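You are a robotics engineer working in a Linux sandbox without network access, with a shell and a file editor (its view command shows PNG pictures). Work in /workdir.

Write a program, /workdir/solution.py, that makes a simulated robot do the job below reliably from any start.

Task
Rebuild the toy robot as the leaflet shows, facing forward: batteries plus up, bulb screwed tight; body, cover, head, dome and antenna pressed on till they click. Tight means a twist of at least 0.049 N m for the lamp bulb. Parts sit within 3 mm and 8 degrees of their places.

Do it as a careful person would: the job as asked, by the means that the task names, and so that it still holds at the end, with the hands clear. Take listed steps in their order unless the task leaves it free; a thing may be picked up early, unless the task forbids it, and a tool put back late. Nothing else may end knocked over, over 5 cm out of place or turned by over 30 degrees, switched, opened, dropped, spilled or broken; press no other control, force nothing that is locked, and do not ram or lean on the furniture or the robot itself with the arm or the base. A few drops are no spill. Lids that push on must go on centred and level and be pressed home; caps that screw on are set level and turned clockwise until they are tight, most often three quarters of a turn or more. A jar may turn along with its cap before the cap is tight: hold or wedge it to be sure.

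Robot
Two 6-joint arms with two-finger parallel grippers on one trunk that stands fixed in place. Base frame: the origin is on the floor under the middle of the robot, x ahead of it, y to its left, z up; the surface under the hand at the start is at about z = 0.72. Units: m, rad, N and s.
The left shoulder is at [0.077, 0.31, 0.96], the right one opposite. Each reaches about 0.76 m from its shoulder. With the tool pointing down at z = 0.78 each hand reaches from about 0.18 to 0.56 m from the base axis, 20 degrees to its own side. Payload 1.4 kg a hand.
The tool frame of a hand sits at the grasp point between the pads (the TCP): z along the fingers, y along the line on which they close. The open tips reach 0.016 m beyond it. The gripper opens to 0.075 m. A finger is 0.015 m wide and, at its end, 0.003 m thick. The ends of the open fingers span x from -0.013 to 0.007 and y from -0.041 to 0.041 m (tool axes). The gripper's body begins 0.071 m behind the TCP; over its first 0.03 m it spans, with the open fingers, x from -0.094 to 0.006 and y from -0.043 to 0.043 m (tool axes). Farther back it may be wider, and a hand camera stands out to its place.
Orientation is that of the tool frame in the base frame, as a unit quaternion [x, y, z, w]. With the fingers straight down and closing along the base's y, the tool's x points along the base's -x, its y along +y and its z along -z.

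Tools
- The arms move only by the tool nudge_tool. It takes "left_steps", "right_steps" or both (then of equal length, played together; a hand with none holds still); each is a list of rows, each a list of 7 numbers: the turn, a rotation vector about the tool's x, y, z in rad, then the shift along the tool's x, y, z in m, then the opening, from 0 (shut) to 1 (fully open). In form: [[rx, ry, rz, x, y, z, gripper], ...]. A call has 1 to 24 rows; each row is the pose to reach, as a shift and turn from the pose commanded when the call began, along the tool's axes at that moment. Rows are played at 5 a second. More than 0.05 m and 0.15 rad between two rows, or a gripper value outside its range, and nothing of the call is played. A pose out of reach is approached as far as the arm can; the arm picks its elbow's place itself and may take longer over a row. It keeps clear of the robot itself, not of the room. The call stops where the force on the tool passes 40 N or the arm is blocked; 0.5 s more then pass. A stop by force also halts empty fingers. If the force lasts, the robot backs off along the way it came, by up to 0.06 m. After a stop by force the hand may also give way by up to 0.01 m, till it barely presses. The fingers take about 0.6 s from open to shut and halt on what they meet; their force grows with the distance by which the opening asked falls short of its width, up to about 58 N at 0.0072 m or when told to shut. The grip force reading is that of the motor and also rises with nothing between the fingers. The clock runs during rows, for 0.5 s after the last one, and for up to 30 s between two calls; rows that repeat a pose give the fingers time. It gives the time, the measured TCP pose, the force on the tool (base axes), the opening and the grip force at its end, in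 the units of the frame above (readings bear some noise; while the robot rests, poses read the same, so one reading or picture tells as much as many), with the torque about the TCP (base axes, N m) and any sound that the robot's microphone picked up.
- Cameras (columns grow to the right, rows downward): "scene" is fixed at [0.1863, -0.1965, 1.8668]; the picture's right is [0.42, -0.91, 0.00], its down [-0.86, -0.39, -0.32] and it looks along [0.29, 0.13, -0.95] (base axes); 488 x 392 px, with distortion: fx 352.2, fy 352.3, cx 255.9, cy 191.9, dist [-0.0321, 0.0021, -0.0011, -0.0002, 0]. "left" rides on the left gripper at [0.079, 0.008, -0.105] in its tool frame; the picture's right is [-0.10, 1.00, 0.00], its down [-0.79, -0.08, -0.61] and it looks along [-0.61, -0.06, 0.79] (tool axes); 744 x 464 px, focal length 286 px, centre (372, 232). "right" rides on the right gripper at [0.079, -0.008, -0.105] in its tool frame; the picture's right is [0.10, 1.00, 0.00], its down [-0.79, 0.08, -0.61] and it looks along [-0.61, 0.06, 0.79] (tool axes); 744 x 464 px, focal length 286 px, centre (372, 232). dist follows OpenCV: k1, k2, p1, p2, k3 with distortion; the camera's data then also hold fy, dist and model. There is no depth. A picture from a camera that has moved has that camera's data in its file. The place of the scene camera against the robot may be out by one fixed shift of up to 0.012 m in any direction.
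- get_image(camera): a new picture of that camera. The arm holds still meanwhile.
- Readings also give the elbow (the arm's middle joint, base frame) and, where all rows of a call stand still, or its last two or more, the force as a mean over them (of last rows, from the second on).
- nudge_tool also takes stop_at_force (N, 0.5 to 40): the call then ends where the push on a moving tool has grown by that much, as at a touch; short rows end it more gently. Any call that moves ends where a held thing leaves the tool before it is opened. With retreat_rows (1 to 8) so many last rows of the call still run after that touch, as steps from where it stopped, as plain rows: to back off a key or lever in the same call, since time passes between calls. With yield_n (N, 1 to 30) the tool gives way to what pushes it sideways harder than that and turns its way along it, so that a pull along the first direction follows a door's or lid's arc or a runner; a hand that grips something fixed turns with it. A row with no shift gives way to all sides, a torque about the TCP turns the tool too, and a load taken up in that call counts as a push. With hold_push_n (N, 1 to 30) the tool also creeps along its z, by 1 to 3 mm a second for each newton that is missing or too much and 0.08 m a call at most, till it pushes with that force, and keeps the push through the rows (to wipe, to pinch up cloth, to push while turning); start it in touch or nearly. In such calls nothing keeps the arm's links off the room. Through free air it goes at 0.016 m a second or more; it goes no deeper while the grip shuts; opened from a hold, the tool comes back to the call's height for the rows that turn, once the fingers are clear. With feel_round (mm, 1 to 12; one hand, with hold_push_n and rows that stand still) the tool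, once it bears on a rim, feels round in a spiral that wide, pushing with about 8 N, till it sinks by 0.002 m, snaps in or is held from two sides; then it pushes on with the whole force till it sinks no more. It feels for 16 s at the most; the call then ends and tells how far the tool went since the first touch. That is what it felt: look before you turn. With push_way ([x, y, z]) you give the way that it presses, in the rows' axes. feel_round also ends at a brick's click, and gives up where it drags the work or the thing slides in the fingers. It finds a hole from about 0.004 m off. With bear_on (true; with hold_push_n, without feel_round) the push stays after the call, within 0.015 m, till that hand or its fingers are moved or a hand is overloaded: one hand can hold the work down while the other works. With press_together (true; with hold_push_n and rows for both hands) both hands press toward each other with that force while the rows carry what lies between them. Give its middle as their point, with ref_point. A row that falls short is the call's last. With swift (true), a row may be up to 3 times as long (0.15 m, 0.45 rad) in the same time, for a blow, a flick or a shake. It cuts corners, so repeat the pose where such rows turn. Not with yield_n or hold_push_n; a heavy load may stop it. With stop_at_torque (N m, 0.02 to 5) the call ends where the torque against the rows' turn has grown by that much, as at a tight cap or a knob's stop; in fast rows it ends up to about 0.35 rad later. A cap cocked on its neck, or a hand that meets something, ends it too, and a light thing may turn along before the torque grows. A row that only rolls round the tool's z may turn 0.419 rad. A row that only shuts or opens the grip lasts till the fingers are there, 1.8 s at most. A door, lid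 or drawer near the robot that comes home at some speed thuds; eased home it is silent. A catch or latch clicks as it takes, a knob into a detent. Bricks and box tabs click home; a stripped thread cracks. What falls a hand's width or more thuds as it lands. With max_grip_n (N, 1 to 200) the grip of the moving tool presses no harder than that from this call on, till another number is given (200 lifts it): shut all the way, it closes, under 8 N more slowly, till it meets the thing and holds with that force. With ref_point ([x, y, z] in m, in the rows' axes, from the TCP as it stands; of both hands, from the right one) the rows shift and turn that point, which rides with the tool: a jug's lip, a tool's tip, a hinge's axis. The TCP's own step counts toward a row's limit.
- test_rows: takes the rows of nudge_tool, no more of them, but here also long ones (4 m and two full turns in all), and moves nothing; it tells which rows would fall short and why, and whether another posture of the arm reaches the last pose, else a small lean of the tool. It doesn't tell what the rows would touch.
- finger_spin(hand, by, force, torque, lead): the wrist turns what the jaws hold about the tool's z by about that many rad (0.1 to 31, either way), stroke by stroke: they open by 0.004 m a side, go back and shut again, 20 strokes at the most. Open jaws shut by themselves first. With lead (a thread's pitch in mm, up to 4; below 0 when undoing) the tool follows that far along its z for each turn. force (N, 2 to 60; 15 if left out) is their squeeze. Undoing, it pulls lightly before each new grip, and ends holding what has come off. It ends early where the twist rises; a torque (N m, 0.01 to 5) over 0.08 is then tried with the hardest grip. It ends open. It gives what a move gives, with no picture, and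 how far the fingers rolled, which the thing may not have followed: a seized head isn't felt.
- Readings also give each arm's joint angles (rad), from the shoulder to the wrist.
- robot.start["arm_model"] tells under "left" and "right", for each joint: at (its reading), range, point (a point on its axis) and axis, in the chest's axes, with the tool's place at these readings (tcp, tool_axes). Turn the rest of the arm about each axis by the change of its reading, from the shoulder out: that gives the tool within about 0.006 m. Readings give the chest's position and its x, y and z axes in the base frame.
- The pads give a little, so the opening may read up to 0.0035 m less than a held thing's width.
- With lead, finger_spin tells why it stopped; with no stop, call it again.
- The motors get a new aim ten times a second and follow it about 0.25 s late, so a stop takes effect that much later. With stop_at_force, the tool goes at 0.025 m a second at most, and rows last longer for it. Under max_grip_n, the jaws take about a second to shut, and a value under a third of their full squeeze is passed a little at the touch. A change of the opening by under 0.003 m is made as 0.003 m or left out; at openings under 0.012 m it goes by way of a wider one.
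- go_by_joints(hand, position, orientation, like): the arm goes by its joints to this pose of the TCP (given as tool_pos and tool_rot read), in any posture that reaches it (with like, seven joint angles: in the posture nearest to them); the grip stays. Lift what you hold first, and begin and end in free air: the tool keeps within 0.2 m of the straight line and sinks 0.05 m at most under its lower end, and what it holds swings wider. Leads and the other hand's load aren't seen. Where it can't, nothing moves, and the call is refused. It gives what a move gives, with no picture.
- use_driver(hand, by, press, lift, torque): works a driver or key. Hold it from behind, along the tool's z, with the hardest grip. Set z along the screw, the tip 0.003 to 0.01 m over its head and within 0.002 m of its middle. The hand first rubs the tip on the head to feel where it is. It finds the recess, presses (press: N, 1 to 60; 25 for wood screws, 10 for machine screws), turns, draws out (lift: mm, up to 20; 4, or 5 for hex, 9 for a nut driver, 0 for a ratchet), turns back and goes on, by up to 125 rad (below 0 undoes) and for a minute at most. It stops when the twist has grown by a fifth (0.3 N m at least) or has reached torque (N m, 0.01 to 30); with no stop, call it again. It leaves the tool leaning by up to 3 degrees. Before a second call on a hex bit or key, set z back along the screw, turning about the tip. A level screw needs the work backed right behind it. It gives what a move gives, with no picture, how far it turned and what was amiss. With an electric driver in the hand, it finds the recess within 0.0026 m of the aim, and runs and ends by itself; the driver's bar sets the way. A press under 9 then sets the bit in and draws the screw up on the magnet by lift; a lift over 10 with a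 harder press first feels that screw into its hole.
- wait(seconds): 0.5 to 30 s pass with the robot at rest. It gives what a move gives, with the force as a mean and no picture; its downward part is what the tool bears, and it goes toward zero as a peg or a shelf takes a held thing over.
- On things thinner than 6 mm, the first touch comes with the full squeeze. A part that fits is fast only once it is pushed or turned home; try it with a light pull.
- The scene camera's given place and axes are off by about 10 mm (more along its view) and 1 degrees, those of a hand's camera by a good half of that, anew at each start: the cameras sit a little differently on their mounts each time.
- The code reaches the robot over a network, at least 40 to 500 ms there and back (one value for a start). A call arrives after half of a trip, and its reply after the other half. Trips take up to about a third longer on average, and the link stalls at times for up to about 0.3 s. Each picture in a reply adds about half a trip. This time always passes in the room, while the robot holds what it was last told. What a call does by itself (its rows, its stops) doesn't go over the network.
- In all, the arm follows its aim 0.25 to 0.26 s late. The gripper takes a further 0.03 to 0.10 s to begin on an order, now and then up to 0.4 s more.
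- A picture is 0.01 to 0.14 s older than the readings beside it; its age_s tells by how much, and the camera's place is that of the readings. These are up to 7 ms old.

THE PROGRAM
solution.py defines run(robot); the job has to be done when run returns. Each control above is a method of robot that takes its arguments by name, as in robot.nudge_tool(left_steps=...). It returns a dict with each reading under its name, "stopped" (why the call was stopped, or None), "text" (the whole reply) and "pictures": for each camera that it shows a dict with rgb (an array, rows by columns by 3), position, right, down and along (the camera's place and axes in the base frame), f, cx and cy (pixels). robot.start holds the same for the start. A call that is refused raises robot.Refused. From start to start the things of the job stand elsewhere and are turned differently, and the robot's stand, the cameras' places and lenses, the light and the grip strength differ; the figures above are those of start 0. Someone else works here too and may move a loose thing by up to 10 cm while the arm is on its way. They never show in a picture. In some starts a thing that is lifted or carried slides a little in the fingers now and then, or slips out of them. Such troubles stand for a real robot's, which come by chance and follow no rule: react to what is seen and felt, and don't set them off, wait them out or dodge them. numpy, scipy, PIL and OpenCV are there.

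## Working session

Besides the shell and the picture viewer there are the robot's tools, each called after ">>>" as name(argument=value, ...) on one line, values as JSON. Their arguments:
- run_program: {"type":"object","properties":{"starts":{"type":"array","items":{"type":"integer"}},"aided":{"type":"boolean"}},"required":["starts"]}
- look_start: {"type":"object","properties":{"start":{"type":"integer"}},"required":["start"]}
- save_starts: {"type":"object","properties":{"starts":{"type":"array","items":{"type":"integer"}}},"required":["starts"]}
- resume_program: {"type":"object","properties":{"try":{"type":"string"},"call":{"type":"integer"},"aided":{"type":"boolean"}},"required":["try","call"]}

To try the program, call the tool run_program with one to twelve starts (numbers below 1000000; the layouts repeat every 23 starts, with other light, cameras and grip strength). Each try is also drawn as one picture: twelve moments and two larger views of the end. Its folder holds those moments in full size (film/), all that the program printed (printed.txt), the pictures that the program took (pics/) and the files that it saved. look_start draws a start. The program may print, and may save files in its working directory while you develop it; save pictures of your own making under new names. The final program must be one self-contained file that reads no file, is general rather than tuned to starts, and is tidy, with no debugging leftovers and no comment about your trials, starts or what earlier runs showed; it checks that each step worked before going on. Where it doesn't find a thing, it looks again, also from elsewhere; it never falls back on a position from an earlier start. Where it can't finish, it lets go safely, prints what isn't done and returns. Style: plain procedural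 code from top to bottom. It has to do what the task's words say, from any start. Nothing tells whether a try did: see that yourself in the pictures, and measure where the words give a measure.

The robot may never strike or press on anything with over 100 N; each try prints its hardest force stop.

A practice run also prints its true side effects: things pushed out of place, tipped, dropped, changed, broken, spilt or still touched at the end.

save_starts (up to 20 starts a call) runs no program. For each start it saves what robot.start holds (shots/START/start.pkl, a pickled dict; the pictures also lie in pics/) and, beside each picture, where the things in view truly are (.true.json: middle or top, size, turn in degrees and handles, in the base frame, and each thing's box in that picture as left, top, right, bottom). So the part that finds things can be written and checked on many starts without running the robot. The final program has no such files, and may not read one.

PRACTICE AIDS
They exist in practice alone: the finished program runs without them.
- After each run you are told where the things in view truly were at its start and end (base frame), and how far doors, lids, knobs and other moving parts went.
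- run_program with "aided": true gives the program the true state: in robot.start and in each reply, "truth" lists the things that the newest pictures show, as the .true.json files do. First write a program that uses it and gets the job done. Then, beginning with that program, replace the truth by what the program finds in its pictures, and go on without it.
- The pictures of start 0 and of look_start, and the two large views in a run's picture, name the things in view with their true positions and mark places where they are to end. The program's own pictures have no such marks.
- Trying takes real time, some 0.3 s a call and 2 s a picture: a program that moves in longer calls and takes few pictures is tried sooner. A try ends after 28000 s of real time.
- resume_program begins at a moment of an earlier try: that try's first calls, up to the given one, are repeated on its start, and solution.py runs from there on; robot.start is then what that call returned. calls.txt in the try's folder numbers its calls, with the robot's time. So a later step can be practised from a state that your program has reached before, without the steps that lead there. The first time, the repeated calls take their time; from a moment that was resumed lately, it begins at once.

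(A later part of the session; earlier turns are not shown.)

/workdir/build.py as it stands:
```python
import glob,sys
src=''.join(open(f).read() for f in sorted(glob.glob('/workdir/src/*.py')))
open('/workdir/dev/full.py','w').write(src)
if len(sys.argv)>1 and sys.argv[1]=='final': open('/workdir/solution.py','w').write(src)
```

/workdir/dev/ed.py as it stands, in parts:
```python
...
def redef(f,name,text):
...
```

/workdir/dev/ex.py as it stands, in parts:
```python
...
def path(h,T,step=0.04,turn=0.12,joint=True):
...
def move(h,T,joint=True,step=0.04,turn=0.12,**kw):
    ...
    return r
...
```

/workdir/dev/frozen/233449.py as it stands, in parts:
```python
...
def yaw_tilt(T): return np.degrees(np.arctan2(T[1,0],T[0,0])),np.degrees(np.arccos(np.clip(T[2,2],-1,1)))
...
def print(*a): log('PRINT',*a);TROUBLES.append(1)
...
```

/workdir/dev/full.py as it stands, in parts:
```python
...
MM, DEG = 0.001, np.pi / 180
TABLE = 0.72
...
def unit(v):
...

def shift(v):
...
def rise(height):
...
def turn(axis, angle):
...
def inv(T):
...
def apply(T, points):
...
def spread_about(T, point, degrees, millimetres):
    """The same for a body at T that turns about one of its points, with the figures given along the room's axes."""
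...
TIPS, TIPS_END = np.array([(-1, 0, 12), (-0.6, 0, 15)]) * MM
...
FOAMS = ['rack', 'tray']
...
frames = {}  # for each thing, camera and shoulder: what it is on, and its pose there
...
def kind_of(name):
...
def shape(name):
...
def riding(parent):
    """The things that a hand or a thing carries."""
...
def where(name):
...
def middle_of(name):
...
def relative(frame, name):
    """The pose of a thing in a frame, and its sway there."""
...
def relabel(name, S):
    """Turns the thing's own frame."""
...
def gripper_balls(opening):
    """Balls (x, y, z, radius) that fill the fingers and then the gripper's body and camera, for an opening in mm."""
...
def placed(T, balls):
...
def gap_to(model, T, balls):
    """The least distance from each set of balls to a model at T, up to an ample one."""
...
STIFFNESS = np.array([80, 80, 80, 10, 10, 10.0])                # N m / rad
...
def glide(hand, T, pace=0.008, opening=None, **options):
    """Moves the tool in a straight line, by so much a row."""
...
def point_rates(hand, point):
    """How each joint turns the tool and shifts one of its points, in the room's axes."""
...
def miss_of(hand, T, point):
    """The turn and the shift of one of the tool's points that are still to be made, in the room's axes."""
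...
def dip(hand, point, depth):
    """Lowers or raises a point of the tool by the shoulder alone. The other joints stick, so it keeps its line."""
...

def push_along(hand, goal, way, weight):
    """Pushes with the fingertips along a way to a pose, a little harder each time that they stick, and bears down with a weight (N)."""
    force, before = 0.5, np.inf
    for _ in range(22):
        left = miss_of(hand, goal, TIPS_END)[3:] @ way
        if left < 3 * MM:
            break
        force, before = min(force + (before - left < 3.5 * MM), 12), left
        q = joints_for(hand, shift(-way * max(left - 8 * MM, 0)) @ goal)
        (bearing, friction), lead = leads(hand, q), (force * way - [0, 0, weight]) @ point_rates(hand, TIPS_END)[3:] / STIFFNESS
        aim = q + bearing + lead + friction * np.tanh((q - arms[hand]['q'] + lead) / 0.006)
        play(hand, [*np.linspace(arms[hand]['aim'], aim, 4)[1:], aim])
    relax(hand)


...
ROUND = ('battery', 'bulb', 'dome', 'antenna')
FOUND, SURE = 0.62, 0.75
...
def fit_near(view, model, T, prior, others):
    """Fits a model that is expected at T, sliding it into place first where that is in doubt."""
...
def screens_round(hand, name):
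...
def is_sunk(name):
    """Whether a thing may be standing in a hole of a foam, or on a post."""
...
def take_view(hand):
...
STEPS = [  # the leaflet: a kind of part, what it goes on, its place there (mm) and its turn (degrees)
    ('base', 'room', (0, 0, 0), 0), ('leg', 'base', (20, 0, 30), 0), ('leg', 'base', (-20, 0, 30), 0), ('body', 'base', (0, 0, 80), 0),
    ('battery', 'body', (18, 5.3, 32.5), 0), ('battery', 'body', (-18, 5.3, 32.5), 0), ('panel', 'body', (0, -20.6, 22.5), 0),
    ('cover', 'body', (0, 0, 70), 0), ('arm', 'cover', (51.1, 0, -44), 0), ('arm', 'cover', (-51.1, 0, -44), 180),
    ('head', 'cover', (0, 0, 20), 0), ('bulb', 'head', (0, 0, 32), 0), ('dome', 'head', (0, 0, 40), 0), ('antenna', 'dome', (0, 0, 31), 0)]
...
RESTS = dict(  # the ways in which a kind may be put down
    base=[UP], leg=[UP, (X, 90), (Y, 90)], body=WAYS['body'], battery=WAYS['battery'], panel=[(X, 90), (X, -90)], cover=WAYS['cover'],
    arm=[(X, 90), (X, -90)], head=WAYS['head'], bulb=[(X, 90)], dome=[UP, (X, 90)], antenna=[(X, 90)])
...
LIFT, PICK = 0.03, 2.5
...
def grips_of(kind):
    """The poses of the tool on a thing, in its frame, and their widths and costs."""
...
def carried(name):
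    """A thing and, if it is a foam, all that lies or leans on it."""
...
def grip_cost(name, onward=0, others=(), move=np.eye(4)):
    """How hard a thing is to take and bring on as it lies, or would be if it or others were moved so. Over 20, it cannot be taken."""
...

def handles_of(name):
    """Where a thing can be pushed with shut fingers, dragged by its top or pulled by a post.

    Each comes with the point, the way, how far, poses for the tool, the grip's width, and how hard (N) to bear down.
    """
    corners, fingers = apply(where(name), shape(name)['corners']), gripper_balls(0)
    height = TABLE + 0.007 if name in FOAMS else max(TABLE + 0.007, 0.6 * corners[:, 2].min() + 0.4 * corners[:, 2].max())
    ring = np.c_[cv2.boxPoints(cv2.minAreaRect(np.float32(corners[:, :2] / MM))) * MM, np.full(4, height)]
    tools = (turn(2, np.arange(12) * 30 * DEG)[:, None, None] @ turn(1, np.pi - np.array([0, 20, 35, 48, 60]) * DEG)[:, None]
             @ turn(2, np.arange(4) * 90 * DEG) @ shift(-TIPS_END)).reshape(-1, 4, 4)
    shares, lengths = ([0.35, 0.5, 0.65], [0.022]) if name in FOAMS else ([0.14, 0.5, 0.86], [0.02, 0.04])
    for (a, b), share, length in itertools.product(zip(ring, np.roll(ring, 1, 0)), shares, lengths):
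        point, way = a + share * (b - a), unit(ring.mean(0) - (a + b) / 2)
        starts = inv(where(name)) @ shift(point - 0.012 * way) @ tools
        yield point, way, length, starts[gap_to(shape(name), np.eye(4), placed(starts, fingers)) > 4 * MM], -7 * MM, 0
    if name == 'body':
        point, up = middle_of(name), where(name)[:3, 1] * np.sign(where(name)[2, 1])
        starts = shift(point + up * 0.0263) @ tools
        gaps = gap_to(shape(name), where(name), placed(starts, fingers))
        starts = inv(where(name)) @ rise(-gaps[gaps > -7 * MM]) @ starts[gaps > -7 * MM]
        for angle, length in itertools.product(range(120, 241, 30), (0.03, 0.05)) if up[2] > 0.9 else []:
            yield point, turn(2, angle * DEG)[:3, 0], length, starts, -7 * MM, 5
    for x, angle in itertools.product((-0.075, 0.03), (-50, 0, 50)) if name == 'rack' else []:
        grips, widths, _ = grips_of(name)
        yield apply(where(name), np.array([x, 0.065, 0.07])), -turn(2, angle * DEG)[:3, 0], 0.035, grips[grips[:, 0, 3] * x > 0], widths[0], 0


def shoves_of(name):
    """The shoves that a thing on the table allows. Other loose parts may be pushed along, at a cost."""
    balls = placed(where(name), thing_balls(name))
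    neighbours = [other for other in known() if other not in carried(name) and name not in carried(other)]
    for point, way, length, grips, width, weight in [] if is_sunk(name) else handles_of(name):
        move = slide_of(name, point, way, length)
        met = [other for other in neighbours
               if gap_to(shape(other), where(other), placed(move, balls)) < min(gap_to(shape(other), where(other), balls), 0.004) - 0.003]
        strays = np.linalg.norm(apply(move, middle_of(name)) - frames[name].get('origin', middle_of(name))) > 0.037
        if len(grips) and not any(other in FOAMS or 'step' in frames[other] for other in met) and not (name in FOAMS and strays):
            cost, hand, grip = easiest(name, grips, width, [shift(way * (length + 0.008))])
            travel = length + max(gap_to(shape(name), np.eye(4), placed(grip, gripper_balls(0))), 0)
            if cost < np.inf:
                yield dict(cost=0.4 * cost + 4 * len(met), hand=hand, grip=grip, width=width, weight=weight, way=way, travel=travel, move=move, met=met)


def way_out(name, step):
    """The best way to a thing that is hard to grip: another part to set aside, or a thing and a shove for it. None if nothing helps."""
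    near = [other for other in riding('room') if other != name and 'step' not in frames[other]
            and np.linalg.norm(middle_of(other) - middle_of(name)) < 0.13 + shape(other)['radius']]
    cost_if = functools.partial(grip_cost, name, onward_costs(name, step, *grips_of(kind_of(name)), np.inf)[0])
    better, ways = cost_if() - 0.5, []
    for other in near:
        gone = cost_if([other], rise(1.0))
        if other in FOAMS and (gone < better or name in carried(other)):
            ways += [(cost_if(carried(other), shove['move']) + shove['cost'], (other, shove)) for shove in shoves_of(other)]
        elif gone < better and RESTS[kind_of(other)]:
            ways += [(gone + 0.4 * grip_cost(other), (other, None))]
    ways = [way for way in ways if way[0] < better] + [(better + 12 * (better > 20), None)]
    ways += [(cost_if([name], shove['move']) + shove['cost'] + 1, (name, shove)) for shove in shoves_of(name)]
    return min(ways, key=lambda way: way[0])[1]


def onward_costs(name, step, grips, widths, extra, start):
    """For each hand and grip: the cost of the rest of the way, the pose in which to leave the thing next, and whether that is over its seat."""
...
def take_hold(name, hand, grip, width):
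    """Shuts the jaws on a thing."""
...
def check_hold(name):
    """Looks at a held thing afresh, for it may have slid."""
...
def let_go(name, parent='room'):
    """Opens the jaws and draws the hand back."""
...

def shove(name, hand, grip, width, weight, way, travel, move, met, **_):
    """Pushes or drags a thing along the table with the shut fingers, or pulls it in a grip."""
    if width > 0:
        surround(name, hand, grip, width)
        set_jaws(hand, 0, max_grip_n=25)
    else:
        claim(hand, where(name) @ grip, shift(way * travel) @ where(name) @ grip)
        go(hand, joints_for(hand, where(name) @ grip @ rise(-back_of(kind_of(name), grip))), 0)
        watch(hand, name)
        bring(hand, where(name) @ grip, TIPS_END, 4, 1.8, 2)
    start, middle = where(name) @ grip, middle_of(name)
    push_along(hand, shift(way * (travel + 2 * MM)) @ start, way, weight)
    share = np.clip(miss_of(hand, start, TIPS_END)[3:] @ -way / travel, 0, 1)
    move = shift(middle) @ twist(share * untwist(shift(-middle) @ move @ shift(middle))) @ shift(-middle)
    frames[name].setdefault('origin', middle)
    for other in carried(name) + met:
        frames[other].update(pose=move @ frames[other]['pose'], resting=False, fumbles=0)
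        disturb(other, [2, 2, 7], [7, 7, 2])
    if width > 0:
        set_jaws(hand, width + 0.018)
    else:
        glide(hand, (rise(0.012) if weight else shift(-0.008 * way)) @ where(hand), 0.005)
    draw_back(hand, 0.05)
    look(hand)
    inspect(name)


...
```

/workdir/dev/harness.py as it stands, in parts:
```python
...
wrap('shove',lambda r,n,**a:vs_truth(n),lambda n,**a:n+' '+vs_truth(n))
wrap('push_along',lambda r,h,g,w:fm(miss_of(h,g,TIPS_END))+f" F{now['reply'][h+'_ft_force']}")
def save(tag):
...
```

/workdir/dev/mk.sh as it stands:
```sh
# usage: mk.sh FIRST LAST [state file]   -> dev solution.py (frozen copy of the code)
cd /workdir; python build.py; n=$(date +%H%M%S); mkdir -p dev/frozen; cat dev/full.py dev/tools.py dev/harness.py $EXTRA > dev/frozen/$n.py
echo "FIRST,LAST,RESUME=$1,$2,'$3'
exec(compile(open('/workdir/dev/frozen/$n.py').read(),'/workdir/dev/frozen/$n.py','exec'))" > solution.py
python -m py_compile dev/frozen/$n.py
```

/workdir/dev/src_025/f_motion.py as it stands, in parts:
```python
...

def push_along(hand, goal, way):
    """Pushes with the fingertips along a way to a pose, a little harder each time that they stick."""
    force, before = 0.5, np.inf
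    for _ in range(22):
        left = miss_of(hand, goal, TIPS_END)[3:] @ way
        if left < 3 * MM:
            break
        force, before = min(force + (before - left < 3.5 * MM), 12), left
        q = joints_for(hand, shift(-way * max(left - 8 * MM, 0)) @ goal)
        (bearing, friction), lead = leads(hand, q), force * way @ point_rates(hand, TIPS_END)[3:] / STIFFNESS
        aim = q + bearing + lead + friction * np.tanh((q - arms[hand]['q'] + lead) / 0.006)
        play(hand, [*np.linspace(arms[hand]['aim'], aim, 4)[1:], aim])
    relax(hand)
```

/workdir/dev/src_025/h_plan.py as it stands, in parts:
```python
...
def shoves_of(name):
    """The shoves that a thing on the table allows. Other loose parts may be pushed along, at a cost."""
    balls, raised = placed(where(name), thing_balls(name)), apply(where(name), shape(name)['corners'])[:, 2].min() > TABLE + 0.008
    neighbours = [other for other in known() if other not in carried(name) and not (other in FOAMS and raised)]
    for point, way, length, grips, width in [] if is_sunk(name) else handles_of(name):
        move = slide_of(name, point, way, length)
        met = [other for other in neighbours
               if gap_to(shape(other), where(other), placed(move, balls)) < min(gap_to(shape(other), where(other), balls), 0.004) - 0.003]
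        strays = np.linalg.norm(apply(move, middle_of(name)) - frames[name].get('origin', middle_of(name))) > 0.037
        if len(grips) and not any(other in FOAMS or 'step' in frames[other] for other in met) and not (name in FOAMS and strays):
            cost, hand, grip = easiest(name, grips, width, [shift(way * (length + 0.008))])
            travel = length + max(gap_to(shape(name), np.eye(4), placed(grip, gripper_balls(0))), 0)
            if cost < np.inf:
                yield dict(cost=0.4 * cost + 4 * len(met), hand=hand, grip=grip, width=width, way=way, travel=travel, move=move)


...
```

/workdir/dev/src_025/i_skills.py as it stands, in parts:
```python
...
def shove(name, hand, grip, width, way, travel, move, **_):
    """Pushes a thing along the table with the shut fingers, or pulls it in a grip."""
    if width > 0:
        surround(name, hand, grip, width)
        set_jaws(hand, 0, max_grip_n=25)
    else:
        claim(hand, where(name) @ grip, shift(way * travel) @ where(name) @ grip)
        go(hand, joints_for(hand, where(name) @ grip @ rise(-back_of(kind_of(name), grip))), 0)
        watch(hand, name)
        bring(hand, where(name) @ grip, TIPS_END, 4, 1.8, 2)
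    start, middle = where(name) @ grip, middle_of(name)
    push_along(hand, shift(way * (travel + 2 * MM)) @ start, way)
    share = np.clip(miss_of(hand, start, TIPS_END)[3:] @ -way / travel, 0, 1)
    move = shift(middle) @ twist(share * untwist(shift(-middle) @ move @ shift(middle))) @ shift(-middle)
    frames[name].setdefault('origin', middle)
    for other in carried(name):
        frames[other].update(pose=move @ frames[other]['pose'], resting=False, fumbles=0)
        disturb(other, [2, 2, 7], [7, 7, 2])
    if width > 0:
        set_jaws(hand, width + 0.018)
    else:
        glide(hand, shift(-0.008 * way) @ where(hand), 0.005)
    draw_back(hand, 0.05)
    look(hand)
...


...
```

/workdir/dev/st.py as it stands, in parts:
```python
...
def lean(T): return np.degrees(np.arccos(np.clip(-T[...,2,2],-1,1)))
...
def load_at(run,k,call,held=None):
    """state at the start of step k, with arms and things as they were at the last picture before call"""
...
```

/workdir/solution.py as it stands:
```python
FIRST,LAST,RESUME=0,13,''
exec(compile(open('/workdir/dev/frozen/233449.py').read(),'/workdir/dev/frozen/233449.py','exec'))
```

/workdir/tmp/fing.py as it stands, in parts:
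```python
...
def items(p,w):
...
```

```bash
cd /workdir; export OMP_NUM_THREADS=1 OPENBLAS_NUM_THREADS=1; python - <<'E'
import sys
sys.path.insert(0,'/workdir/dev'); from ed import *
redef('i','pick','''def is_lifted(foam, hand):
    """Whether a picture shows a foam raised off the table."""
    model, (T, _) = shape(foam), relative(hand + ' camera', foam)
    found = fit_near(take_view(hand), model, T, spread_about(where(foam), model['middle'], 4, 6), screens_round(hand, foam))
    lift = apply(where(hand + ' camera') @ found['pose'], model['corners']) - apply(where(foam), model['corners'])
    return found['score'] > SURE and found['shown'] > 50 and lift[:, 2].max() > 7 * MM


def pick(name, move):
    """Takes a thing and lifts it. If it jams in its foam, it is let go again."""
    hand, foams = move['hand'], [foam for foam in FOAMS if foam in frames and is_sunk(name) and name in carried(foam)]
    frames[name]['fumbles'] += 1
    relabel(name, move['turn'])
    frames[name]['rivals'] = [(inv(move['turn']) @ S @ move['turn'], lag) for S, lag in frames[name].get('rivals') or []]
    take_hold(name, hand, move['grip'], move['width'])
    frames[name]['taken'] = where(hand)
    above = rise(max(LIFT, frames[name].pop('lift', 0))) @ where(hand)
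    glide(hand, above, 0.005)
    if miss_of(hand, above, TIPS)[5] > 0.007:
        dip(hand, TIPS, -miss_of(hand, above, TIPS)[5])
    if any(miss_of(hand, above, TIPS)[5] > 0.012 or is_lifted(foam, hand) for foam in foams):
        glide(hand, frames[name]['taken'], 0.004)
        let_go(name)
        raise RuntimeError(f'the {kind_of(name)} is jammed in its foam')
    check_hold(name)
''')
E
python build.py; cat > tmp/a.py <<'E'
exec(open('dev/st.py').read())
for run,call in (('026_start89',194),('026_start89',215),('026_start89',276),('026_start77',168),('026_start77',207),('026_start77',250)):
  load_at(run,3,call);t=time.process_time()
  n='body';w=way_out(n,STEPS[3]);print(run,call,np.round(middle_of(n),3),np.round(yaw_tilt(where(n))),w and (w[0],w[1] and {k:(np.round(v,2) if k in('way','cost','travel') else v) for k,v in w[1].items() if k not in('grip','move')},w[1] and lean(where(w[0])@w[1]['grip'])),'cpu',time.process_time()-t)
  cost_if = functools.partial(grip_cost, n, onward_costs(n, STEPS[3], *grips_of(kind_of(n)), np.inf)[0])
  print('   now',round(cost_if(),1),[(np.round(s['way'][:2],1).tolist(),round(s['travel']*1e3),s['hand'][0],round(float(s['cost']),1),round(float(cost_if([n],s['move'])),1)) for s in shoves_of(n) if s['weight']])
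E
python tmp/a.py
```

```text
026_start89 194 [0.66 0.09 0.76] [-67.  75.] ('body', {'cost': np.float32(0.15), 'hand': 'left', 'width': -0.007, 'weight': 0, 'way': array([ 0.39, -0.92,  0.  ]), 'travel': np.float64(0.05), 'met': []}, np.float64(34.99999999999988)) cpu 5.1686289610000005
   now 42.9 [([-0.5, 0.9], 30, 'l', 0.1, 34.5), ([-0.5, 0.9], 50, 'l', 0.1, 6.0), ([-0.9, 0.5], 30, 'l', 0.1, 38.3), ([-0.9, 0.5], 50, 'l', 0.1, 5.6), ([-1.0, 0.0], 30, 'l', 0.1, 30.4), ([-1.0, 0.0], 50, 'l', 0.1, 5.6), ([-0.9, -0.5], 30, 'l', 0.1, 35.4), ([-0.9, -0.5], 50, 'l', 0.1, 5.6), ([-0.5, -0.9], 30, 'l', 0.1, 3.2), ([-0.5, -0.9], 50, 'l', 0.1, 2.9)]
026_start89 215 [0.68 0.05 0.76] [-61.  90.] ('body', {'cost': np.float32(0.17), 'hand': 'left', 'width': -0.007, 'weight': 5, 'way': array([-0.87,  0.5 ,  0.  ]), 'travel': np.float64(0.05), 'met': []}, np.float64(34.99999999999992)) cpu 4.4019481790000015
   now 42.8 [([-0.5, 0.9], 30, 'l', 0.2, 5.6), ([-0.5, 0.9], 50, 'l', 0.2, 5.4), ([-0.9, 0.5], 30, 'l', 0.2, 5.4), ([-0.9, 0.5], 50, 'l', 0.2, 5.2), ([-1.0, 0.0], 30, 'l', 0.2, 5.4), ([-1.0, 0.0], 50, 'l', 0.2, 5.2), ([-0.9, -0.5], 30, 'l', 0.2, 5.5), ([-0.9, -0.5], 50, 'l', 0.2, 5.4), ([-0.5, -0.9], 30, 'l', 0.2, 37.0), ([-0.5, -0.9], 50, 'l', 0.2, 6.2)]
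026_start89 276 [0.7  0.1  0.75] [-85.  90.] ('body', {'cost': np.float32(0.15), 'hand': 'left', 'width': -0.007, 'weight': 0, 'way': array([1. , 0.1, 0. ]), 'travel': np.float64(0.03), 'met': []}, np.float64(34.99999999999992)) cpu 3.886713824000001
   now 73.1 [([-0.5, 0.9], 30, 'l', 0.2, 67.2), ([-0.5, -0.9], 30, 'l', 0.2, 65.8)]
026_start77 168 [0.6  0.09 0.76] [-95.  90.] ('tray', {'cost': np.float32(0.02), 'hand': 'left', 'width': -0.007, 'weight': 0, 'way': array([-0.06, -1.  ,  0.  ]), 'travel': np.float64(0.03), 'met': []}, np.float64(0.0)) cpu 4.656580513999998
   now 42.7 [([-0.5, 0.9], 30, 'l', 0.0, 41.1), ([-0.5, 0.9], 50, 'l', 0.0, 37.6), ([-0.9, 0.5], 30, 'l', 0.0, 6.7), ([-0.9, 0.5], 50, 'l', 0.0, 6.2), ([-1.0, 0.0], 30, 'l', 0.0, 6.5), ([-1.0, 0.0], 50, 'l', 0.0, 5.5), ([-0.9, -0.5], 30, 'l', 0.0, 6.5), ([-0.9, -0.5], 50, 'l', 0.0, 5.8), ([-0.5, -0.9], 30, 'l', 0.0, 6.5), ([-0.5, -0.9], 50, 'l', 0.0, 6.5)]
026_start77 207 [0.62 0.05 0.76] [-71.  75.] ('body', {'cost': np.float32(0.15), 'hand': 'left', 'width': -0.007, 'weight': 0, 'way': array([ 0.32, -0.95,  0.  ]), 'travel': np.float64(0.05), 'met': []}, np.float64(34.999999999999936)) cpu 4.653772670000002
   now 36.1 [([-0.5, 0.9], 30, 'l', 0.1, 29.5), ([-0.5, 0.9], 50, 'l', 0.1, 5.7), ([-0.9, 0.5], 30, 'l', 0.1, 5.7), ([-0.9, 0.5], 50, 'l', 0.1, 5.6), ([-1.0, 0.0], 30, 'l', 0.1, 5.7), ([-1.0, 0.0], 50, 'l', 0.1, 5.5), ([-0.9, -0.5], 30, 'l', 0.1, 5.8), ([-0.9, -0.5], 50, 'l', 0.1, 3.5), ([-0.5, -0.9], 30, 'l', 0.1, 3.4), ([-0.5, -0.9], 50, 'l', 0.1, 2.8)]
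026_start77 250 [0.65 0.02 0.75] [-92.  90.] ('body', {'cost': np.float32(0.27), 'hand': 'left', 'width': -0.007, 'weight': 0, 'way': array([-0.04, -1.  ,  0.  ]), 'travel': np.float64(0.05), 'met': []}, np.float64(47.99999999999994)) cpu 4.821796825
   now 59.0 []
```

```bash
cd /workdir; export OMP_NUM_THREADS=1 OPENBLAS_NUM_THREADS=1; python - <<'E'
import sys
sys.path.insert(0,'/workdir/dev'); from ed import *
sub('h',"""    cost_if = functools.partial(grip_cost, name, onward_costs(name, step, *grips_of(kind_of(name)), np.inf)[0])
""","""    kind, (grips, widths, extra) = kind_of(name), grips_of(kind_of(name))
    from_under = (np.abs((where(name) @ grips)[:, 2, 1]) > 0.7) & (kind not in ROUND)
    cost_if = functools.partial(grip_cost, name, onward_costs(name, step, grips, widths, extra, np.inf)[0] + np.where(from_under, np.inf, 0))
""")
sub('h',"yield dict(cost=0.4 * cost + 4 * len(met), hand","yield dict(cost=0.4 * cost + 4 * len(met) - 0.3 * weight, hand")
E
python build.py;sed -i 's/^  cost_if.*//; s/^  print(.   now.*//' tmp/a.py; cat tmp/a.py | head -3; cat > tmp/a.py <<'E'
exec(open('dev/st.py').read())
for run,call in (('026_start89',194),('026_start89',215),('026_start89',276),('026_start77',168),('026_start77',207),('026_start77',250)):
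  load_at(run,3,call);t=time.process_time()
  n='body';w=way_out(n,STEPS[3]);print(run,call,np.round(middle_of(n),3),np.round(yaw_tilt(where(n))),w and (w[0],w[1] and {k:(np.round(v,2) if k in('way','cost','travel') else v) for k,v in w[1].items() if k not in('grip','move')},w[1] and lean(where(w[0])@w[1]['grip'])),'cpu',time.process_time()-t)
E
python tmp/a.py; sed -i "s/wrap('push_along',lambda r,h,g,w:/wrap('push_along',lambda r,h,g,w,*a:/; s/cost {r\[1\]\['cost'\]:.1f}\"/cost {r[1]['cost']:.1f} weight {r[1]['weight']}\"/" dev/harness.py; bash dev/mk.sh 3 3 /workdir/runs/026_start89/state_3.pkl; sed -n 188,196p runs/026_start89/calls.txt | cut -c1-100
```

```text
exec(open('dev/st.py').read())
for run,call in (('026_start89',194),('026_start89',215),('026_start89',276),('026_start77',168),('026_start77',207),('026_start77',250)):
  load_at(run,3,call);t=time.process_time()
026_start89 194 [0.66 0.09 0.76] [-67.  75.] ('body', {'cost': np.float32(-1.35), 'hand': 'left', 'width': -0.007, 'weight': 5, 'way': array([-0.87,  0.5 ,  0.  ]), 'travel': np.float64(0.05), 'met': []}, np.float64(34.99999999999988)) cpu 5.228388495000001
026_start89 215 [0.68 0.05 0.76] [-61.  90.] ('body', {'cost': np.float32(-1.33), 'hand': 'left', 'width': -0.007, 'weight': 5, 'way': array([-0.87,  0.5 ,  0.  ]), 'travel': np.float64(0.05), 'met': []}, np.float64(34.99999999999992)) cpu 4.395338001
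026_start89 276 [0.7  0.1  0.75] [-85.  90.] ('body', {'cost': np.float32(0.15), 'hand': 'left', 'width': -0.007, 'weight': 0, 'way': array([1. , 0.1, 0. ]), 'travel': np.float64(0.03), 'met': []}, np.float64(34.99999999999992)) cpu 4.178649302
026_start77 168 [0.6  0.09 0.76] [-95.  90.] ('body', {'cost': np.float32(-1.45), 'hand': 'left', 'width': -0.007, 'weight': 5, 'way': array([-1.,  0.,  0.]), 'travel': np.float64(0.05), 'met': []}, np.float64(20.000000000000405)) cpu 4.528695835999999
026_start77 207 [0.62 0.05 0.76] [-71.  75.] ('body', {'cost': np.float32(-1.35), 'hand': 'left', 'width': -0.007, 'weight': 5, 'way': array([-1.,  0.,  0.]), 'travel': np.float64(0.05), 'met': []}, np.float64(34.999999999999936)) cpu 4.466968564999998
026_start77 250 [0.65 0.02 0.75] [-92.  90.] ('body', {'cost': np.float32(0.27), 'hand': 'left', 'width': -0.007, 'weight': 0, 'way': array([-0.04, -1.  ,  0.  ]), 'travel': np.float64(0.05), 'met': []}, np.float64(47.99999999999994)) cpu 3.9550024039999983
188 339.3 s nudge_tool
189 342.7 s nudge_tool
190 342.9 s get_image
191 343.3 s get_image
192 344.6 s test_rows
193 349.4 s nudge_tool
194 349.6 s get_image
195 356.8 s nudge_tool
196 357.1 s test_rows
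```

>>> resume_program(try="026_start89", call=191, aided=true)

```text
start 89: the program ran to its end; ended at 1200 s after 407 calls; force stops 0; side effects: none; picture: runs/027_start89/film.png
truly, at the start (base frame, m): track base middle [0.609, -0.073, 0.767], turned -64.0 degrees; robot leg middle [0.577, 0.284, 0.745], turned -87.0 degrees; robot leg middle [0.472, 0.29, 0.733], turned 18.0 degrees; battery middle [0.49, 0.21, 0.748], turned -90.0 degrees; battery middle [0.49, 0.16, 0.748], turned -90.0 degrees; dial panel middle [0.49, 0.088, 0.754], turned -90.0 degrees; robot arm middle [0.62, -0.215, 0.779], turned -90.0 degrees; robot arm middle [0.62, -0.32, 0.779], turned -90.0 degrees; robot body middle [0.667, 0.084, 0.759], turned -68.0 degrees; shoulder cover middle [0.552, -0.25, 0.751], turned -90.0 degrees; robot head middle [0.52, -0.414, 0.741], turned -85.0 degrees; lamp bulb middle [0.487, -0.305, 0.742], turned -90.0 degrees; lamp dome middle [0.47, -0.074, 0.74], turned -130.0 degrees; antenna middle [0.447, -0.332, 0.726], turned 81.0 degrees; red price sign middle [0.29, -0.8, 0.737], turned -90.0 degrees; green size sign middle [0.37, -0.8, 0.737], turned -90.0 degrees
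truly, at the end (base frame, m): track base middle [0.323, -0.039, 0.767], turned -135.0 degrees; robot leg middle [0.337, -0.026, 0.775], turned -135.0 degrees; robot leg middle [0.309, -0.054, 0.775], turned -135.0 degrees; battery middle [0.485, 0.212, 0.748], turned -90.0 degrees; battery middle [0.485, 0.162, 0.748], turned -90.0 degrees; dial panel middle [0.485, 0.09, 0.754], turned -90.0 degrees; robot arm middle [0.62, -0.215, 0.779], turned -90.0 degrees; robot arm middle [0.62, -0.32, 0.779], turned -90.0 degrees; robot body middle [0.323, -0.039, 0.838], turned -135.0 degrees; shoulder cover middle [0.552, -0.25, 0.751], turned -90.0 degrees; robot head middle [0.52, -0.414, 0.741], turned -85.0 degrees; lamp bulb middle [0.487, -0.305, 0.742], turned -90.0 degrees; lamp dome middle [0.47, -0.074, 0.74], turned -130.0 degrees; antenna middle [0.447, -0.332, 0.726], turned 81.0 degrees; foam block middle [0.55, 0.142, 0.728], turned -90.0 degrees; foam block middle [0.555, -0.28, 0.762], turned -90.0 degrees
bod407********** cpu99 mem208
```

```bash
cd /workdir; export OMP_NUM_THREADS=1 OPENBLAS_NUM_THREADS=1; grep -E "way_out|shove:|PRINT|plan:|push_along|take_hold:" runs/027_start89/log.txt | cut -c1-170 | head -70; sed -n 1,26p runs/027_start89/log.txt | cut -c1-170
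```

```text
[194 349s] plan: None
[194 349s]  way_out: body -> body left w-7 way [-0.87  0.5   0.  ] travel 50 cost -1.4 weight 5
[206 380s] PRINT Trouble: the left arm was stopped (stopped in row 4 (left hand): the arm was blocked (hand on something outside); the commanded pose is now the measured 
[212 391s] plan: None
[212 391s]  way_out: body -> body left w-7 way [-0.87  0.5   0.  ] travel 50 cost -1.4 weight 5
[229 429s] PRINT Trouble: the left arm was stopped (stopped in row 4 (left hand): the arm was blocked (hand on something outside); the commanded pose is now the measured 
[233 435s] plan: None
[233 435s]  way_out: body -> body left w-7 way [-0.87  0.5   0.  ] travel 50 cost -1.3 weight 5
[244 459s] PRINT Trouble: the left arm was stopped (stopped in row 4 (left hand): the arm was blocked (hand on something outside); the commanded pose is now the measured 
[248 465s] plan: None
[248 465s]  way_out: body -> body left w-7 way [-0.87  0.5   0.  ] travel 50 cost -1.3 weight 5
[263 499s] PRINT Trouble: the left arm was stopped (stopped in row 4 (left hand): the arm was blocked (hand on something outside); the commanded pose is now the measured 
[268 510s] plan: None
[268 510s]  way_out: body -> body left w-7 way [-0.87  0.5   0.  ] travel 50 cost -1.2 weight 5
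[283 542s]   push_along: [-1.0 0.0 -0.6 -3.7 -2.4 -3.8] F[-4.2, 0.9, 0.7]
[289 555s]  shove: est [660, 95, 760] y-67 t75 true [663, 89, 759] y-67 t75
[292 558s] plan: None
[292 558s]  way_out: body -> body left w-7 way [-0.87  0.5   0.  ] travel 50 cost -1.2 weight 5
[309 594s]   push_along: [-1.2 1.3 -1.3 -5.8 -6.3 -4.1] F[-3.0, 1.6, -0.9]
[315 606s]  shove: est [663, 99, 760] y-67 t76 true [666, 93, 759] y-68 t76
[318 609s] plan: None
[318 609s]  way_out: body -> body left w-7 way [-0.87  0.5   0.  ] travel 50 cost -1.2 weight 5
[336 646s]   push_along: [-0.9 1.3 -1.2 -6.1 -5.7 -5.1] F[-0.7, -0.3, 0.2]
[342 659s]  shove: est [664, 102, 759] y-67 t76 true [667, 95, 758] y-68 t76
[345 661s] plan: None
[345 661s]  way_out: body -> body left w-7 way [-0.87  0.5   0.  ] travel 50 cost -1.2 weight 5
[360 694s] PRINT Trouble: the left arm was stopped (stopped in row 4 (left hand): the arm was blocked (hand on something outside); the commanded pose is now the measured 
[364 702s] plan: None
[364 702s]  way_out: body -> body left w-7 way [-0.87  0.5   0.  ] travel 50 cost -1.2 weight 5
[376 730s] PRINT Trouble: the left arm was stopped (stopped in row 4 (left hand): the arm was blocked (hand on something outside); the commanded pose is now the measured 
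[381 742s] plan: None
[381 742s]  way_out: body -> body left w-7 way [-0.87  0.5   0.  ] travel 50 cost -1.2 weight 5
[390 763s] PRINT Trouble: the left arm was stopped (stopped in row 4 (left hand): the arm was blocked (hand on something outside); the commanded pose is now the measured 
[394 770s] plan: None
[394 770s]  way_out: body -> body left w-7 way [-0.87  0.5   0.  ] travel 50 cost -1.2 weight 5
[403 793s] PRINT Trouble: the left arm was stopped (stopped in row 4 (left hand): the arm was blocked (hand on something outside); the commanded pose is now the measured 
[407 802s] plan: None
[407 802s]  way_out: body -> body left w-7 way [-0.87  0.5   0.  ] travel 50 cost -1.2 weight 5
[416 826s] PRINT Trouble: the left arm was stopped (stopped in row 4 (left hand): the arm was blocked (hand on something outside); the commanded pose is now the measured 
[420 832s] plan: None
[420 832s]  way_out: body -> body left w-7 way [-0.87  0.5   0.  ] travel 50 cost -1.2 weight 5
[431 858s] PRINT Trouble: the left arm was stopped (stopped in row 4 (left hand): the arm was blocked (hand on something outside); the commanded pose is now the measured 
[435 865s] plan: None
[435 865s]  way_out: body -> body left w-7 way [-0.87  0.5   0.  ] travel 50 cost -1.2 weight 5
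[451 900s]   push_along: [0.5 -1.4 0.0 1.1 2.5 -6.9] F[4.2, -1.0, 0.4]
[458 914s]  shove: est [662, 116, 761] y-65 t76 true [663, 109, 759] y-65 t76
[461 918s] plan: None
[461 918s]  way_out: body -> body left w-7 way [-1.  0.  0.] travel 50 cost -1.2 weight 5
[476 951s]   push_along: [-2.2 -12.4 -0.1 45.3 -5.9 45.4] F[2.9, -0.8, -1.6]
[483 965s]  shove: est [668, 121, 759] y-64 t78 true [668, 113, 758] y-65 t78
[486 968s] plan: None
[486 968s]  way_out: body -> body left w-7 way [-1.  0.  0.] travel 50 cost -1.1 weight 5
[501 1001s]   push_along: [-2.2 -10.0 -0.7 39.6 -7.9 40.6] F[2.1, -0.1, -0.3]
[508 1014s]  shove: est [669, 120, 758] y-62 t89 true [669, 111, 756] y-64 t88
[511 1017s] plan: body cost 5.5 left w70 lean 53>23 last False to [0.36 0.24 0.76] pad [-2. 16. 35.]
[527 1055s] take_hold: width 69.9/70.0 force 38.8 off [-0.0 0.1 -0.2 1.3 -0.0 1.2]
[529 1058s] plan: body cost 3.8 left w70 lean 53>22 last False to [0.36 0.24 0.76] pad [-5. 17. 35.]
[541 1084s] plan: body cost 1.2 left w53 lean 45>45 last True to [ 0.32 -0.03  0.8 ] pad [-31.   0.  37.]
[549 1104s] take_hold: width 52.8/52.6 force 39.7 off [0.1 0.2 -0.3 0.4 -0.0 0.5]
[551 1107s] plan: body cost 0.6 left w53 lean 45>45 last True to [ 0.32 -0.03  0.8 ] pad [-31.  -0.  37.]
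[191 343s] ======== STEP 3 ('body', 'base', (0, 0, 80), 0)
[191 343s] locate 
[191 343s]  inspect body
[192 343s]   TEXT test_rows every row is in reach
[193 349s]   aim_camera: left dist 0.186 tilt 40
[194 349s]   look: l tray=0.91 body=0.76 battery 1=0.73 battery 2=0.71
[194 349s]  inspect: body True doubt 2.7 rivals 0 est [662, 89, 759] y-67 t75 true [667, 84, 759] y-68 t76
[194 349s] locate: body
[194 349s] plan: None
[194 349s] make_way 
[194 349s]  way_out: body -> body left w-7 way [-0.87  0.5   0.  ] travel 50 cost -1.4 weight 5
[194 349s]  shove body est [662, 89, 759] y-67 t75 true [667, 84, 759] y-68 t76
[196 356s]   TEXT test_rows left hand would fall short: row 19, 20 (row 19: joint 6 at its end (1 is at the shoulder); short by 0.007 m and 2.81 rad; another posture of t
[199 366s]   look: l body=0.77 tray=0.94
[200 370s]    glide: [0.0 0.2 -0.1 0.1 -0.9 -0.7] F[5.0, -1.9, 0.4]
[200 370s]   bring 1 [0.2 0.2 -0.4 23.1 -15.3 -40.5] > [0.0 0.2 -0.1 0.1 -0.9 -0.7]
[205 377s]   TEXT nudge_tool stops so far: 1 / stopped in row 4 (left hand): the arm was blocked (hand on something outside); the commanded pose is now the measured one
[206 379s]   TEXT go_by_joints stops so far: 1
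[206 380s] PRINT Trouble: the left arm was stopped (stopped in row 4 (left hand): the arm was blocked (hand on something outside); the commanded pose is now the measured 
[206 380s] recover 
[207 380s]  TEXT nudge_tool stops so far: 1
[207 383s]  glide: [-0.0 0.3 0.1 0.3 1.1 -0.8] F[-0.5, -0.4, -0.1]
[208 383s]  TEXT test_rows every row is in reach
[209 383s]  TEXT nudge_tool stops so far: 1
[209 388s] locate 
[209 388s]  inspect body
```

```bash
cd /workdir; export OMP_NUM_THREADS=1 OPENBLAS_NUM_THREADS=1; python - <<'E'
import sys
sys.path.insert(0,'/workdir/dev'); from ed import *
redef('h','handles_of','''def handles_of(name):
    """Where a thing can be pushed low down or hooked over an edge with shut fingers, or pulled by a post.

    Each comes with the point, the way, how far, poses for the tool, and the grip's width.
    """
    corners, fingers = apply(where(name), shape(name)['corners']), gripper_balls(0)
    low = TABLE + 0.007 if name in FOAMS else max(TABLE + 0.007, 0.6 * corners[:, 2].min() + 0.4 * corners[:, 2].max())
    ring = np.c_[cv2.boxPoints(cv2.minAreaRect(np.float32(corners[:, :2] / MM))) * MM, np.zeros(4)]
    tools = (turn(2, np.arange(12) * 30 * DEG)[:, None, None] @ turn(1, np.pi - np.array([0, 20, 35, 48, 60]) * DEG)[:, None]
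             @ turn(2, np.arange(4) * 90 * DEG) @ shift(-TIPS_END)).reshape(-1, 4, 4)
    shares, lengths = ([0.35, 0.5, 0.65], [0.022]) if name in FOAMS else ([0.14, 0.5, 0.86], [0.02, 0.04])
    for a, b in zip(ring, np.roll(ring, 1, 0)):
        way = unit(ring.mean(0) - (a + b) / 2)
        edge = corners[(corners - a) @ way < 0.02, 2].max()
        handles = [(share, low, 0.012, length) for share in shares for length in lengths]
        handles += [(share, edge - 0.011, 0.028, 0.045) for share in (0.3, 0.5, 0.7) if name in ('body', 'head') and way[0] < -0.3]
        for share, height, off, length in handles:
            point = a + share * (b - a) + [0, 0, height]
            starts = shift(point - off * way) @ tools
            before, after = (gap_to(shape(name), where(name), placed(shift(ahead * way) @ starts, fingers)) for ahead in (0, 0.02))
            yield point, way, length, inv(where(name)) @ starts[(before > 4 * MM) & ((after < 0) | (height == low))], -7 * MM
    for x, angle in itertools.product((-0.075, 0.03), (-50, 0, 50)) if name == 'rack' else []:
        grips, widths, _ = grips_of(name)
        yield apply(where(name), np.array([x, 0.065, 0.07])), -turn(2, angle * DEG)[:3, 0], 0.035, grips[grips[:, 0, 3] * x > 0], widths[0]
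''')
sub('h',"for point, way, length, grips, width, weight in","for point, way, length, grips, width in")
sub('h',"cost=0.4 * cost + 4 * len(met) - 0.3 * weight, hand=hand, grip=grip, width=width, weight=weight,","cost=0.4 * cost + 4 * len(met), hand=hand, grip=grip, width=width,")
sub('i',"def shove(name, hand, grip, width, weight, way, travel, move, met, **_):\n    \"\"\"Pushes or drags a thing","def shove(name, hand, grip, width, way, travel, move, met, **_):\n    \"\"\"Pushes a thing")
sub('i',"start, way, weight)","start, way)")
sub('i',"        glide(hand, (rise(0.012) if weight else shift(-0.008 * way)) @ where(hand), 0.005)\n","        glide(hand, shift(-0.008 * way) @ where(hand), 0.005)\n")
sub('f',"def push_along(hand, goal, way, weight):\n    \"\"\"Pushes with the fingertips along a way to a pose, a little harder each time that they stick, and bears down with a weight (N).\"\"\"","def push_along(hand, goal, way):\n    \"\"\"Pushes with the fingertips along a way to a pose, a little harder each time that they stick.\"\"\"")
sub('f',"(force * way - [0, 0, weight]) @ point_rates(hand, TIPS_END)[3:] / STIFFNESS","force * way @ point_rates(hand, TIPS_END)[3:] / STIFFNESS")
E
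sed -i "s/ weight {r\[1\]\['weight'\]}//" dev/harness.py
python build.py; cat > tmp/a.py <<'E'
exec(open('dev/st.py').read())
for run,call in (('026_start89',194),('026_start89',215),('026_start89',276),('026_start77',168),('026_start77',207),('026_start77',250)):
  load_at(run,3,call);t=time.process_time()
  n='body';w=way_out(n,STEPS[3]);print(run,call,np.round(middle_of(n),3),np.round(yaw_tilt(where(n))),w and (w[0],w[1] and (np.round(w[1]['way'],2),round(w[1]['travel']*1e3),w[1]['hand'],round(lean(where(w[0])@w[1]['grip'])))),'cpu %.1f'%(time.process_time()-t))
  g,wd,e=grips_of(n);fu=np.abs((where(n)@g)[:,2,1])>.7
  cost_if = functools.partial(grip_cost, n, onward_costs(n, STEPS[3], g,wd,e, np.inf)[0]+np.where(fu,np.inf,0))
  print('   now',round(cost_if(),1),sorted([(round(float(cost_if([n],s['move'])),1),round(float(s['cost']),1),np.round(s['way'][:2],1).tolist(),round(s['travel']*1e3),s['hand'][0],round(lean(where(n)@s['grip'])),round(apply(where(n)@s['grip'],TIPS_END)[2]*1e3)) for s in shoves_of(n)])[:6])
E
python tmp/a.py
```

```text
026_start89 194 [0.66 0.09 0.76] [-67.  75.] ('body', (array([-0.92, -0.39,  0.  ]), 53, 'left', 48)) cpu 4.8
   now 50.6 [(5.3, 0.3, [-0.9, -0.4], 53, 'l', 48, 768), (5.6, 0.4, [-0.9, -0.4], 52, 'l', 48, 768), (5.6, 0.4, [-0.4, 0.9], 50, 'l', 60, 778), (6.1, 0.3, [-0.4, 0.9], 50, 'l', 48, 778), (6.3, 0.0, [0.4, -0.9], 28, 'l', 20, 751), (6.7, 0.4, [-0.4, 0.9], 49, 'r', 60, 751)]
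026_start89 215 [0.68 0.05 0.76] [-61.  90.] ('body', (array([-0.87, -0.49,  0.  ]), 54, 'left', 60)) cpu 4.3
   now 42.8 [(5.2, 0.4, [-0.9, -0.5], 54, 'l', 60, 780), (5.2, 0.7, [-0.5, 0.9], 59, 'r', 60, 760), (5.4, 0.3, [-0.9, -0.5], 51, 'l', 48, 780), (5.4, 0.4, [-0.5, 0.9], 47, 'r', 60, 749), (5.4, 0.4, [-0.5, 0.9], 54, 'r', 48, 760), (6.2, 0.3, [0.9, 0.5], 26, 'l', 48, 749)]
026_start89 276 [0.7  0.1  0.75] [-85.  90.] ('body', (array([1. , 0.1, 0. ]), 29, 'left', 35)) cpu 3.8
   now 73.1 [(57.5, 0.1, [1.0, 0.1], 29, 'l', 35, 742), (58.4, 0.1, [0.1, -1.0], 46, 'l', 35, 742), (59.2, 0.1, [0.1, -1.0], 26, 'l', 35, 742), (63.3, 0.3, [1.0, 0.1], 50, 'l', 48, 742), (73.7, 0.1, [0.1, -1.0], 26, 'l', 35, 742), (74.7, 0.1, [0.1, -1.0], 46, 'l', 35, 742)]
026_start77 168 [0.6  0.09 0.76] [-95.  90.] ('tray', (array([-0.06, -1.  ,  0.  ]), 28, 'left', 0)) cpu 4.3
   now 42.7 [(5.5, 0.0, [-0.1, -1.0], 26, 'l', 20, 755), (5.5, 0.0, [-0.1, -1.0], 46, 'l', 20, 755), (5.5, 0.1, [-1.0, 0.1], 50, 'l', 35, 776), (5.5, 0.2, [0.1, 1.0], 26, 'r', 35, 755), (5.5, 0.2, [0.1, 1.0], 46, 'l', 35, 755), (5.8, 0.1, [-1.0, 0.1], 50, 'l', 35, 776)]
026_start77 207 [0.62 0.05 0.76] [-71.  75.] ('body', (array([-0.95, -0.32,  0.  ]), 50, 'left', 35)) cpu 4.7
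   now 36.1 [(5.4, 0.1, [-0.9, -0.3], 50, 'l', 35, 767), (5.4, 0.3, [-0.3, 0.9], 50, 'r', 48, 750), (5.4, 0.3, [-0.3, 0.9], 52, 'r', 48, 777), (5.4, 0.5, [-0.9, -0.3], 49, 'l', 60, 750), (5.7, 0.0, [0.3, -0.9], 27, 'l', 20, 750), (5.7, 0.0, [0.3, -0.9], 47, 'l', 20, 750)]
026_start77 250 [0.65 0.02 0.75] [-92.  90.] ('body', (array([-0.04, -1.  ,  0.  ]), 46, 'left', 48)) cpu 4.0
   now 59.0 [(25.0, 0.3, [-0.0, -1.0], 46, 'l', 48, 741), (40.3, 0.2, [-0.0, -1.0], 25, 'l', 35, 741), (43.7, 0.1, [0.0, 1.0], 26, 'r', 35, 741), (47.1, 0.3, [1.0, -0.0], 28, 'l', 35, 741), (52.7, 0.3, [1.0, -0.0], 48, 'l', 35, 741), (55.3, 0.1, [1.0, -0.0], 30, 'l', 35, 741)]
```

```bash
cd /workdir; export OMP_NUM_THREADS=1 OPENBLAS_NUM_THREADS=1; python - <<'E'
import sys
sys.path.insert(0,'/workdir/dev'); from ed import *
redef('h','way_out','''def shove_cost(cost_if, name, shove):
    """What a shove costs and leaves to do. It may well fall short, and not turn the thing as it should."""
    poor = shift(0.65 * (apply(shove['move'], middle_of(name)) - middle_of(name)))
    return shove['cost'] + 0.7 * cost_if(carried(name), shove['move']) + 0.3 * cost_if(carried(name), poor)


def way_out(name, step):
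    """The best way to a thing that is hard to grip: another part to set aside, or a thing and a shove for it. None if nothing helps."""
    near = [other for other in riding('room') if other != name and 'step' not in frames[other]
            and np.linalg.norm(middle_of(other) - middle_of(name)) < 0.13 + shape(other)['radius']]
    kind, (grips, widths, extra) = kind_of(name), grips_of(kind_of(name))
    from_under = (np.abs((where(name) @ grips)[:, 2, 1]) > 0.7) & (kind not in ROUND)
    cost_if = functools.partial(grip_cost, name, onward_costs(name, step, grips, widths, extra, np.inf)[0] + np.where(from_under, np.inf, 0))
    better, ways = cost_if() - 0.5, []
    for other in near:
        gone = cost_if([other], rise(1.0))
        if other in FOAMS and (gone < better or name in carried(other)):
            ways += [(shove_cost(cost_if, other, shove), (other, shove)) for shove in shoves_of(other)]
        elif gone < better and RESTS[kind_of(other)]:
            ways += [(gone + 0.4 * grip_cost(other), (other, None))]
    ways = [way for way in ways if way[0] < better] + [(better + 12 * (better > 20), None)]
    ways += [(shove_cost(cost_if, name, shove) + 1, (name, shove)) for shove in shoves_of(name)]
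    return min(ways, key=lambda way: way[0])[1]
''')
E
python build.py; sed -i '/^  g,wd/,$d' tmp/a.py; python tmp/a.py; bash dev/mk.sh 3 3 /workdir/runs/026_start89/state_3.pkl
```

```text
026_start89 194 [0.66 0.09 0.76] [-67.  75.] ('body', (array([-0.39,  0.92,  0.  ]), 50, 'left', 48)) cpu 5.6
026_start89 215 [0.68 0.05 0.76] [-61.  90.] ('body', (array([-0.87, -0.49,  0.  ]), 51, 'left', 48)) cpu 4.7
026_start89 276 [0.7  0.1  0.75] [-85.  90.] ('body', (array([ 0.1, -1. ,  0. ]), 46, 'left', 35)) cpu 4.2
026_start77 168 [0.6  0.09 0.76] [-95.  90.] ('body', (array([-1.  ,  0.09,  0.  ]), 50, 'left', 35)) cpu 4.8
026_start77 207 [0.62 0.05 0.76] [-71.  75.] ('body', (array([-0.95, -0.32,  0.  ]), 50, 'left', 35)) cpu 5.1
026_start77 250 [0.65 0.02 0.75] [-92.  90.] ('body', (array([-0.04, -1.  ,  0.  ]), 46, 'left', 48)) cpu 4.2
```

>>> resume_program(try="026_start89", call=191, aided=true)

```text
start 89: the program ran to its end; ended at 894 s after 276 calls; force stops 0; side effects: none; picture: runs/028_start89/film.png
truly, at the start (base frame, m): track base middle [0.609, -0.073, 0.767], turned -64.0 degrees; robot leg middle [0.577, 0.284, 0.745], turned -87.0 degrees; robot leg middle [0.472, 0.29, 0.733], turned 18.0 degrees; battery middle [0.49, 0.21, 0.748], turned -90.0 degrees; battery middle [0.49, 0.16, 0.748], turned -90.0 degrees; dial panel middle [0.49, 0.088, 0.754], turned -90.0 degrees; robot arm middle [0.62, -0.215, 0.779], turned -90.0 degrees; robot arm middle [0.62, -0.32, 0.779], turned -90.0 degrees; robot body middle [0.667, 0.084, 0.759], turned -68.0 degrees; shoulder cover middle [0.552, -0.25, 0.751], turned -90.0 degrees; robot head middle [0.52, -0.414, 0.741], turned -85.0 degrees; lamp bulb middle [0.487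, -0.305, 0.742], turned -90.0 degrees; lamp dome middle [0.47, -0.074, 0.74], turned -130.0 degrees; antenna middle [0.447, -0.332, 0.726], turned 81.0 degrees; red price sign middle [0.29, -0.8, 0.737], turned -90.0 degrees; green size sign middle [0.37, -0.8, 0.737], turned -90.0 degrees
truly, at the end (base frame, m): track base middle [0.323, -0.039, 0.767], turned -135.0 degrees; robot leg middle [0.337, -0.026, 0.775], turned -135.0 degrees; robot leg middle [0.309, -0.054, 0.775], turned -135.0 degrees; battery middle [0.49, 0.21, 0.748], turned -90.0 degrees; battery middle [0.49, 0.16, 0.748], turned -90.0 degrees; dial panel middle [0.49, 0.088, 0.754], turned -90.0 degrees; robot arm middle [0.62, -0.215, 0.779], turned -90.0 degrees; robot arm middle [0.62, -0.32, 0.779], turned -90.0 degrees; robot body middle [0.323, -0.039, 0.838], turned -135.0 degrees; shoulder cover middle [0.552, -0.25, 0.751], turned -90.0 degrees; robot head middle [0.52, -0.414, 0.741], turned -85.0 degrees; lamp bulb middle [0.487, -0.305, 0.742], turned -90.0 degrees; lamp dome middle [0.47, -0.074, 0.74], turned -130.0 degrees; antenna middle [0.447, -0.332, 0.726], turned 81.0 degrees; foam block middle [0.555, 0.14, 0.728], turned -90.0 degrees; foam block middle [0.555, -0.28, 0.762], turned -90.0 degrees
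bod276* cpu54 mem206
```

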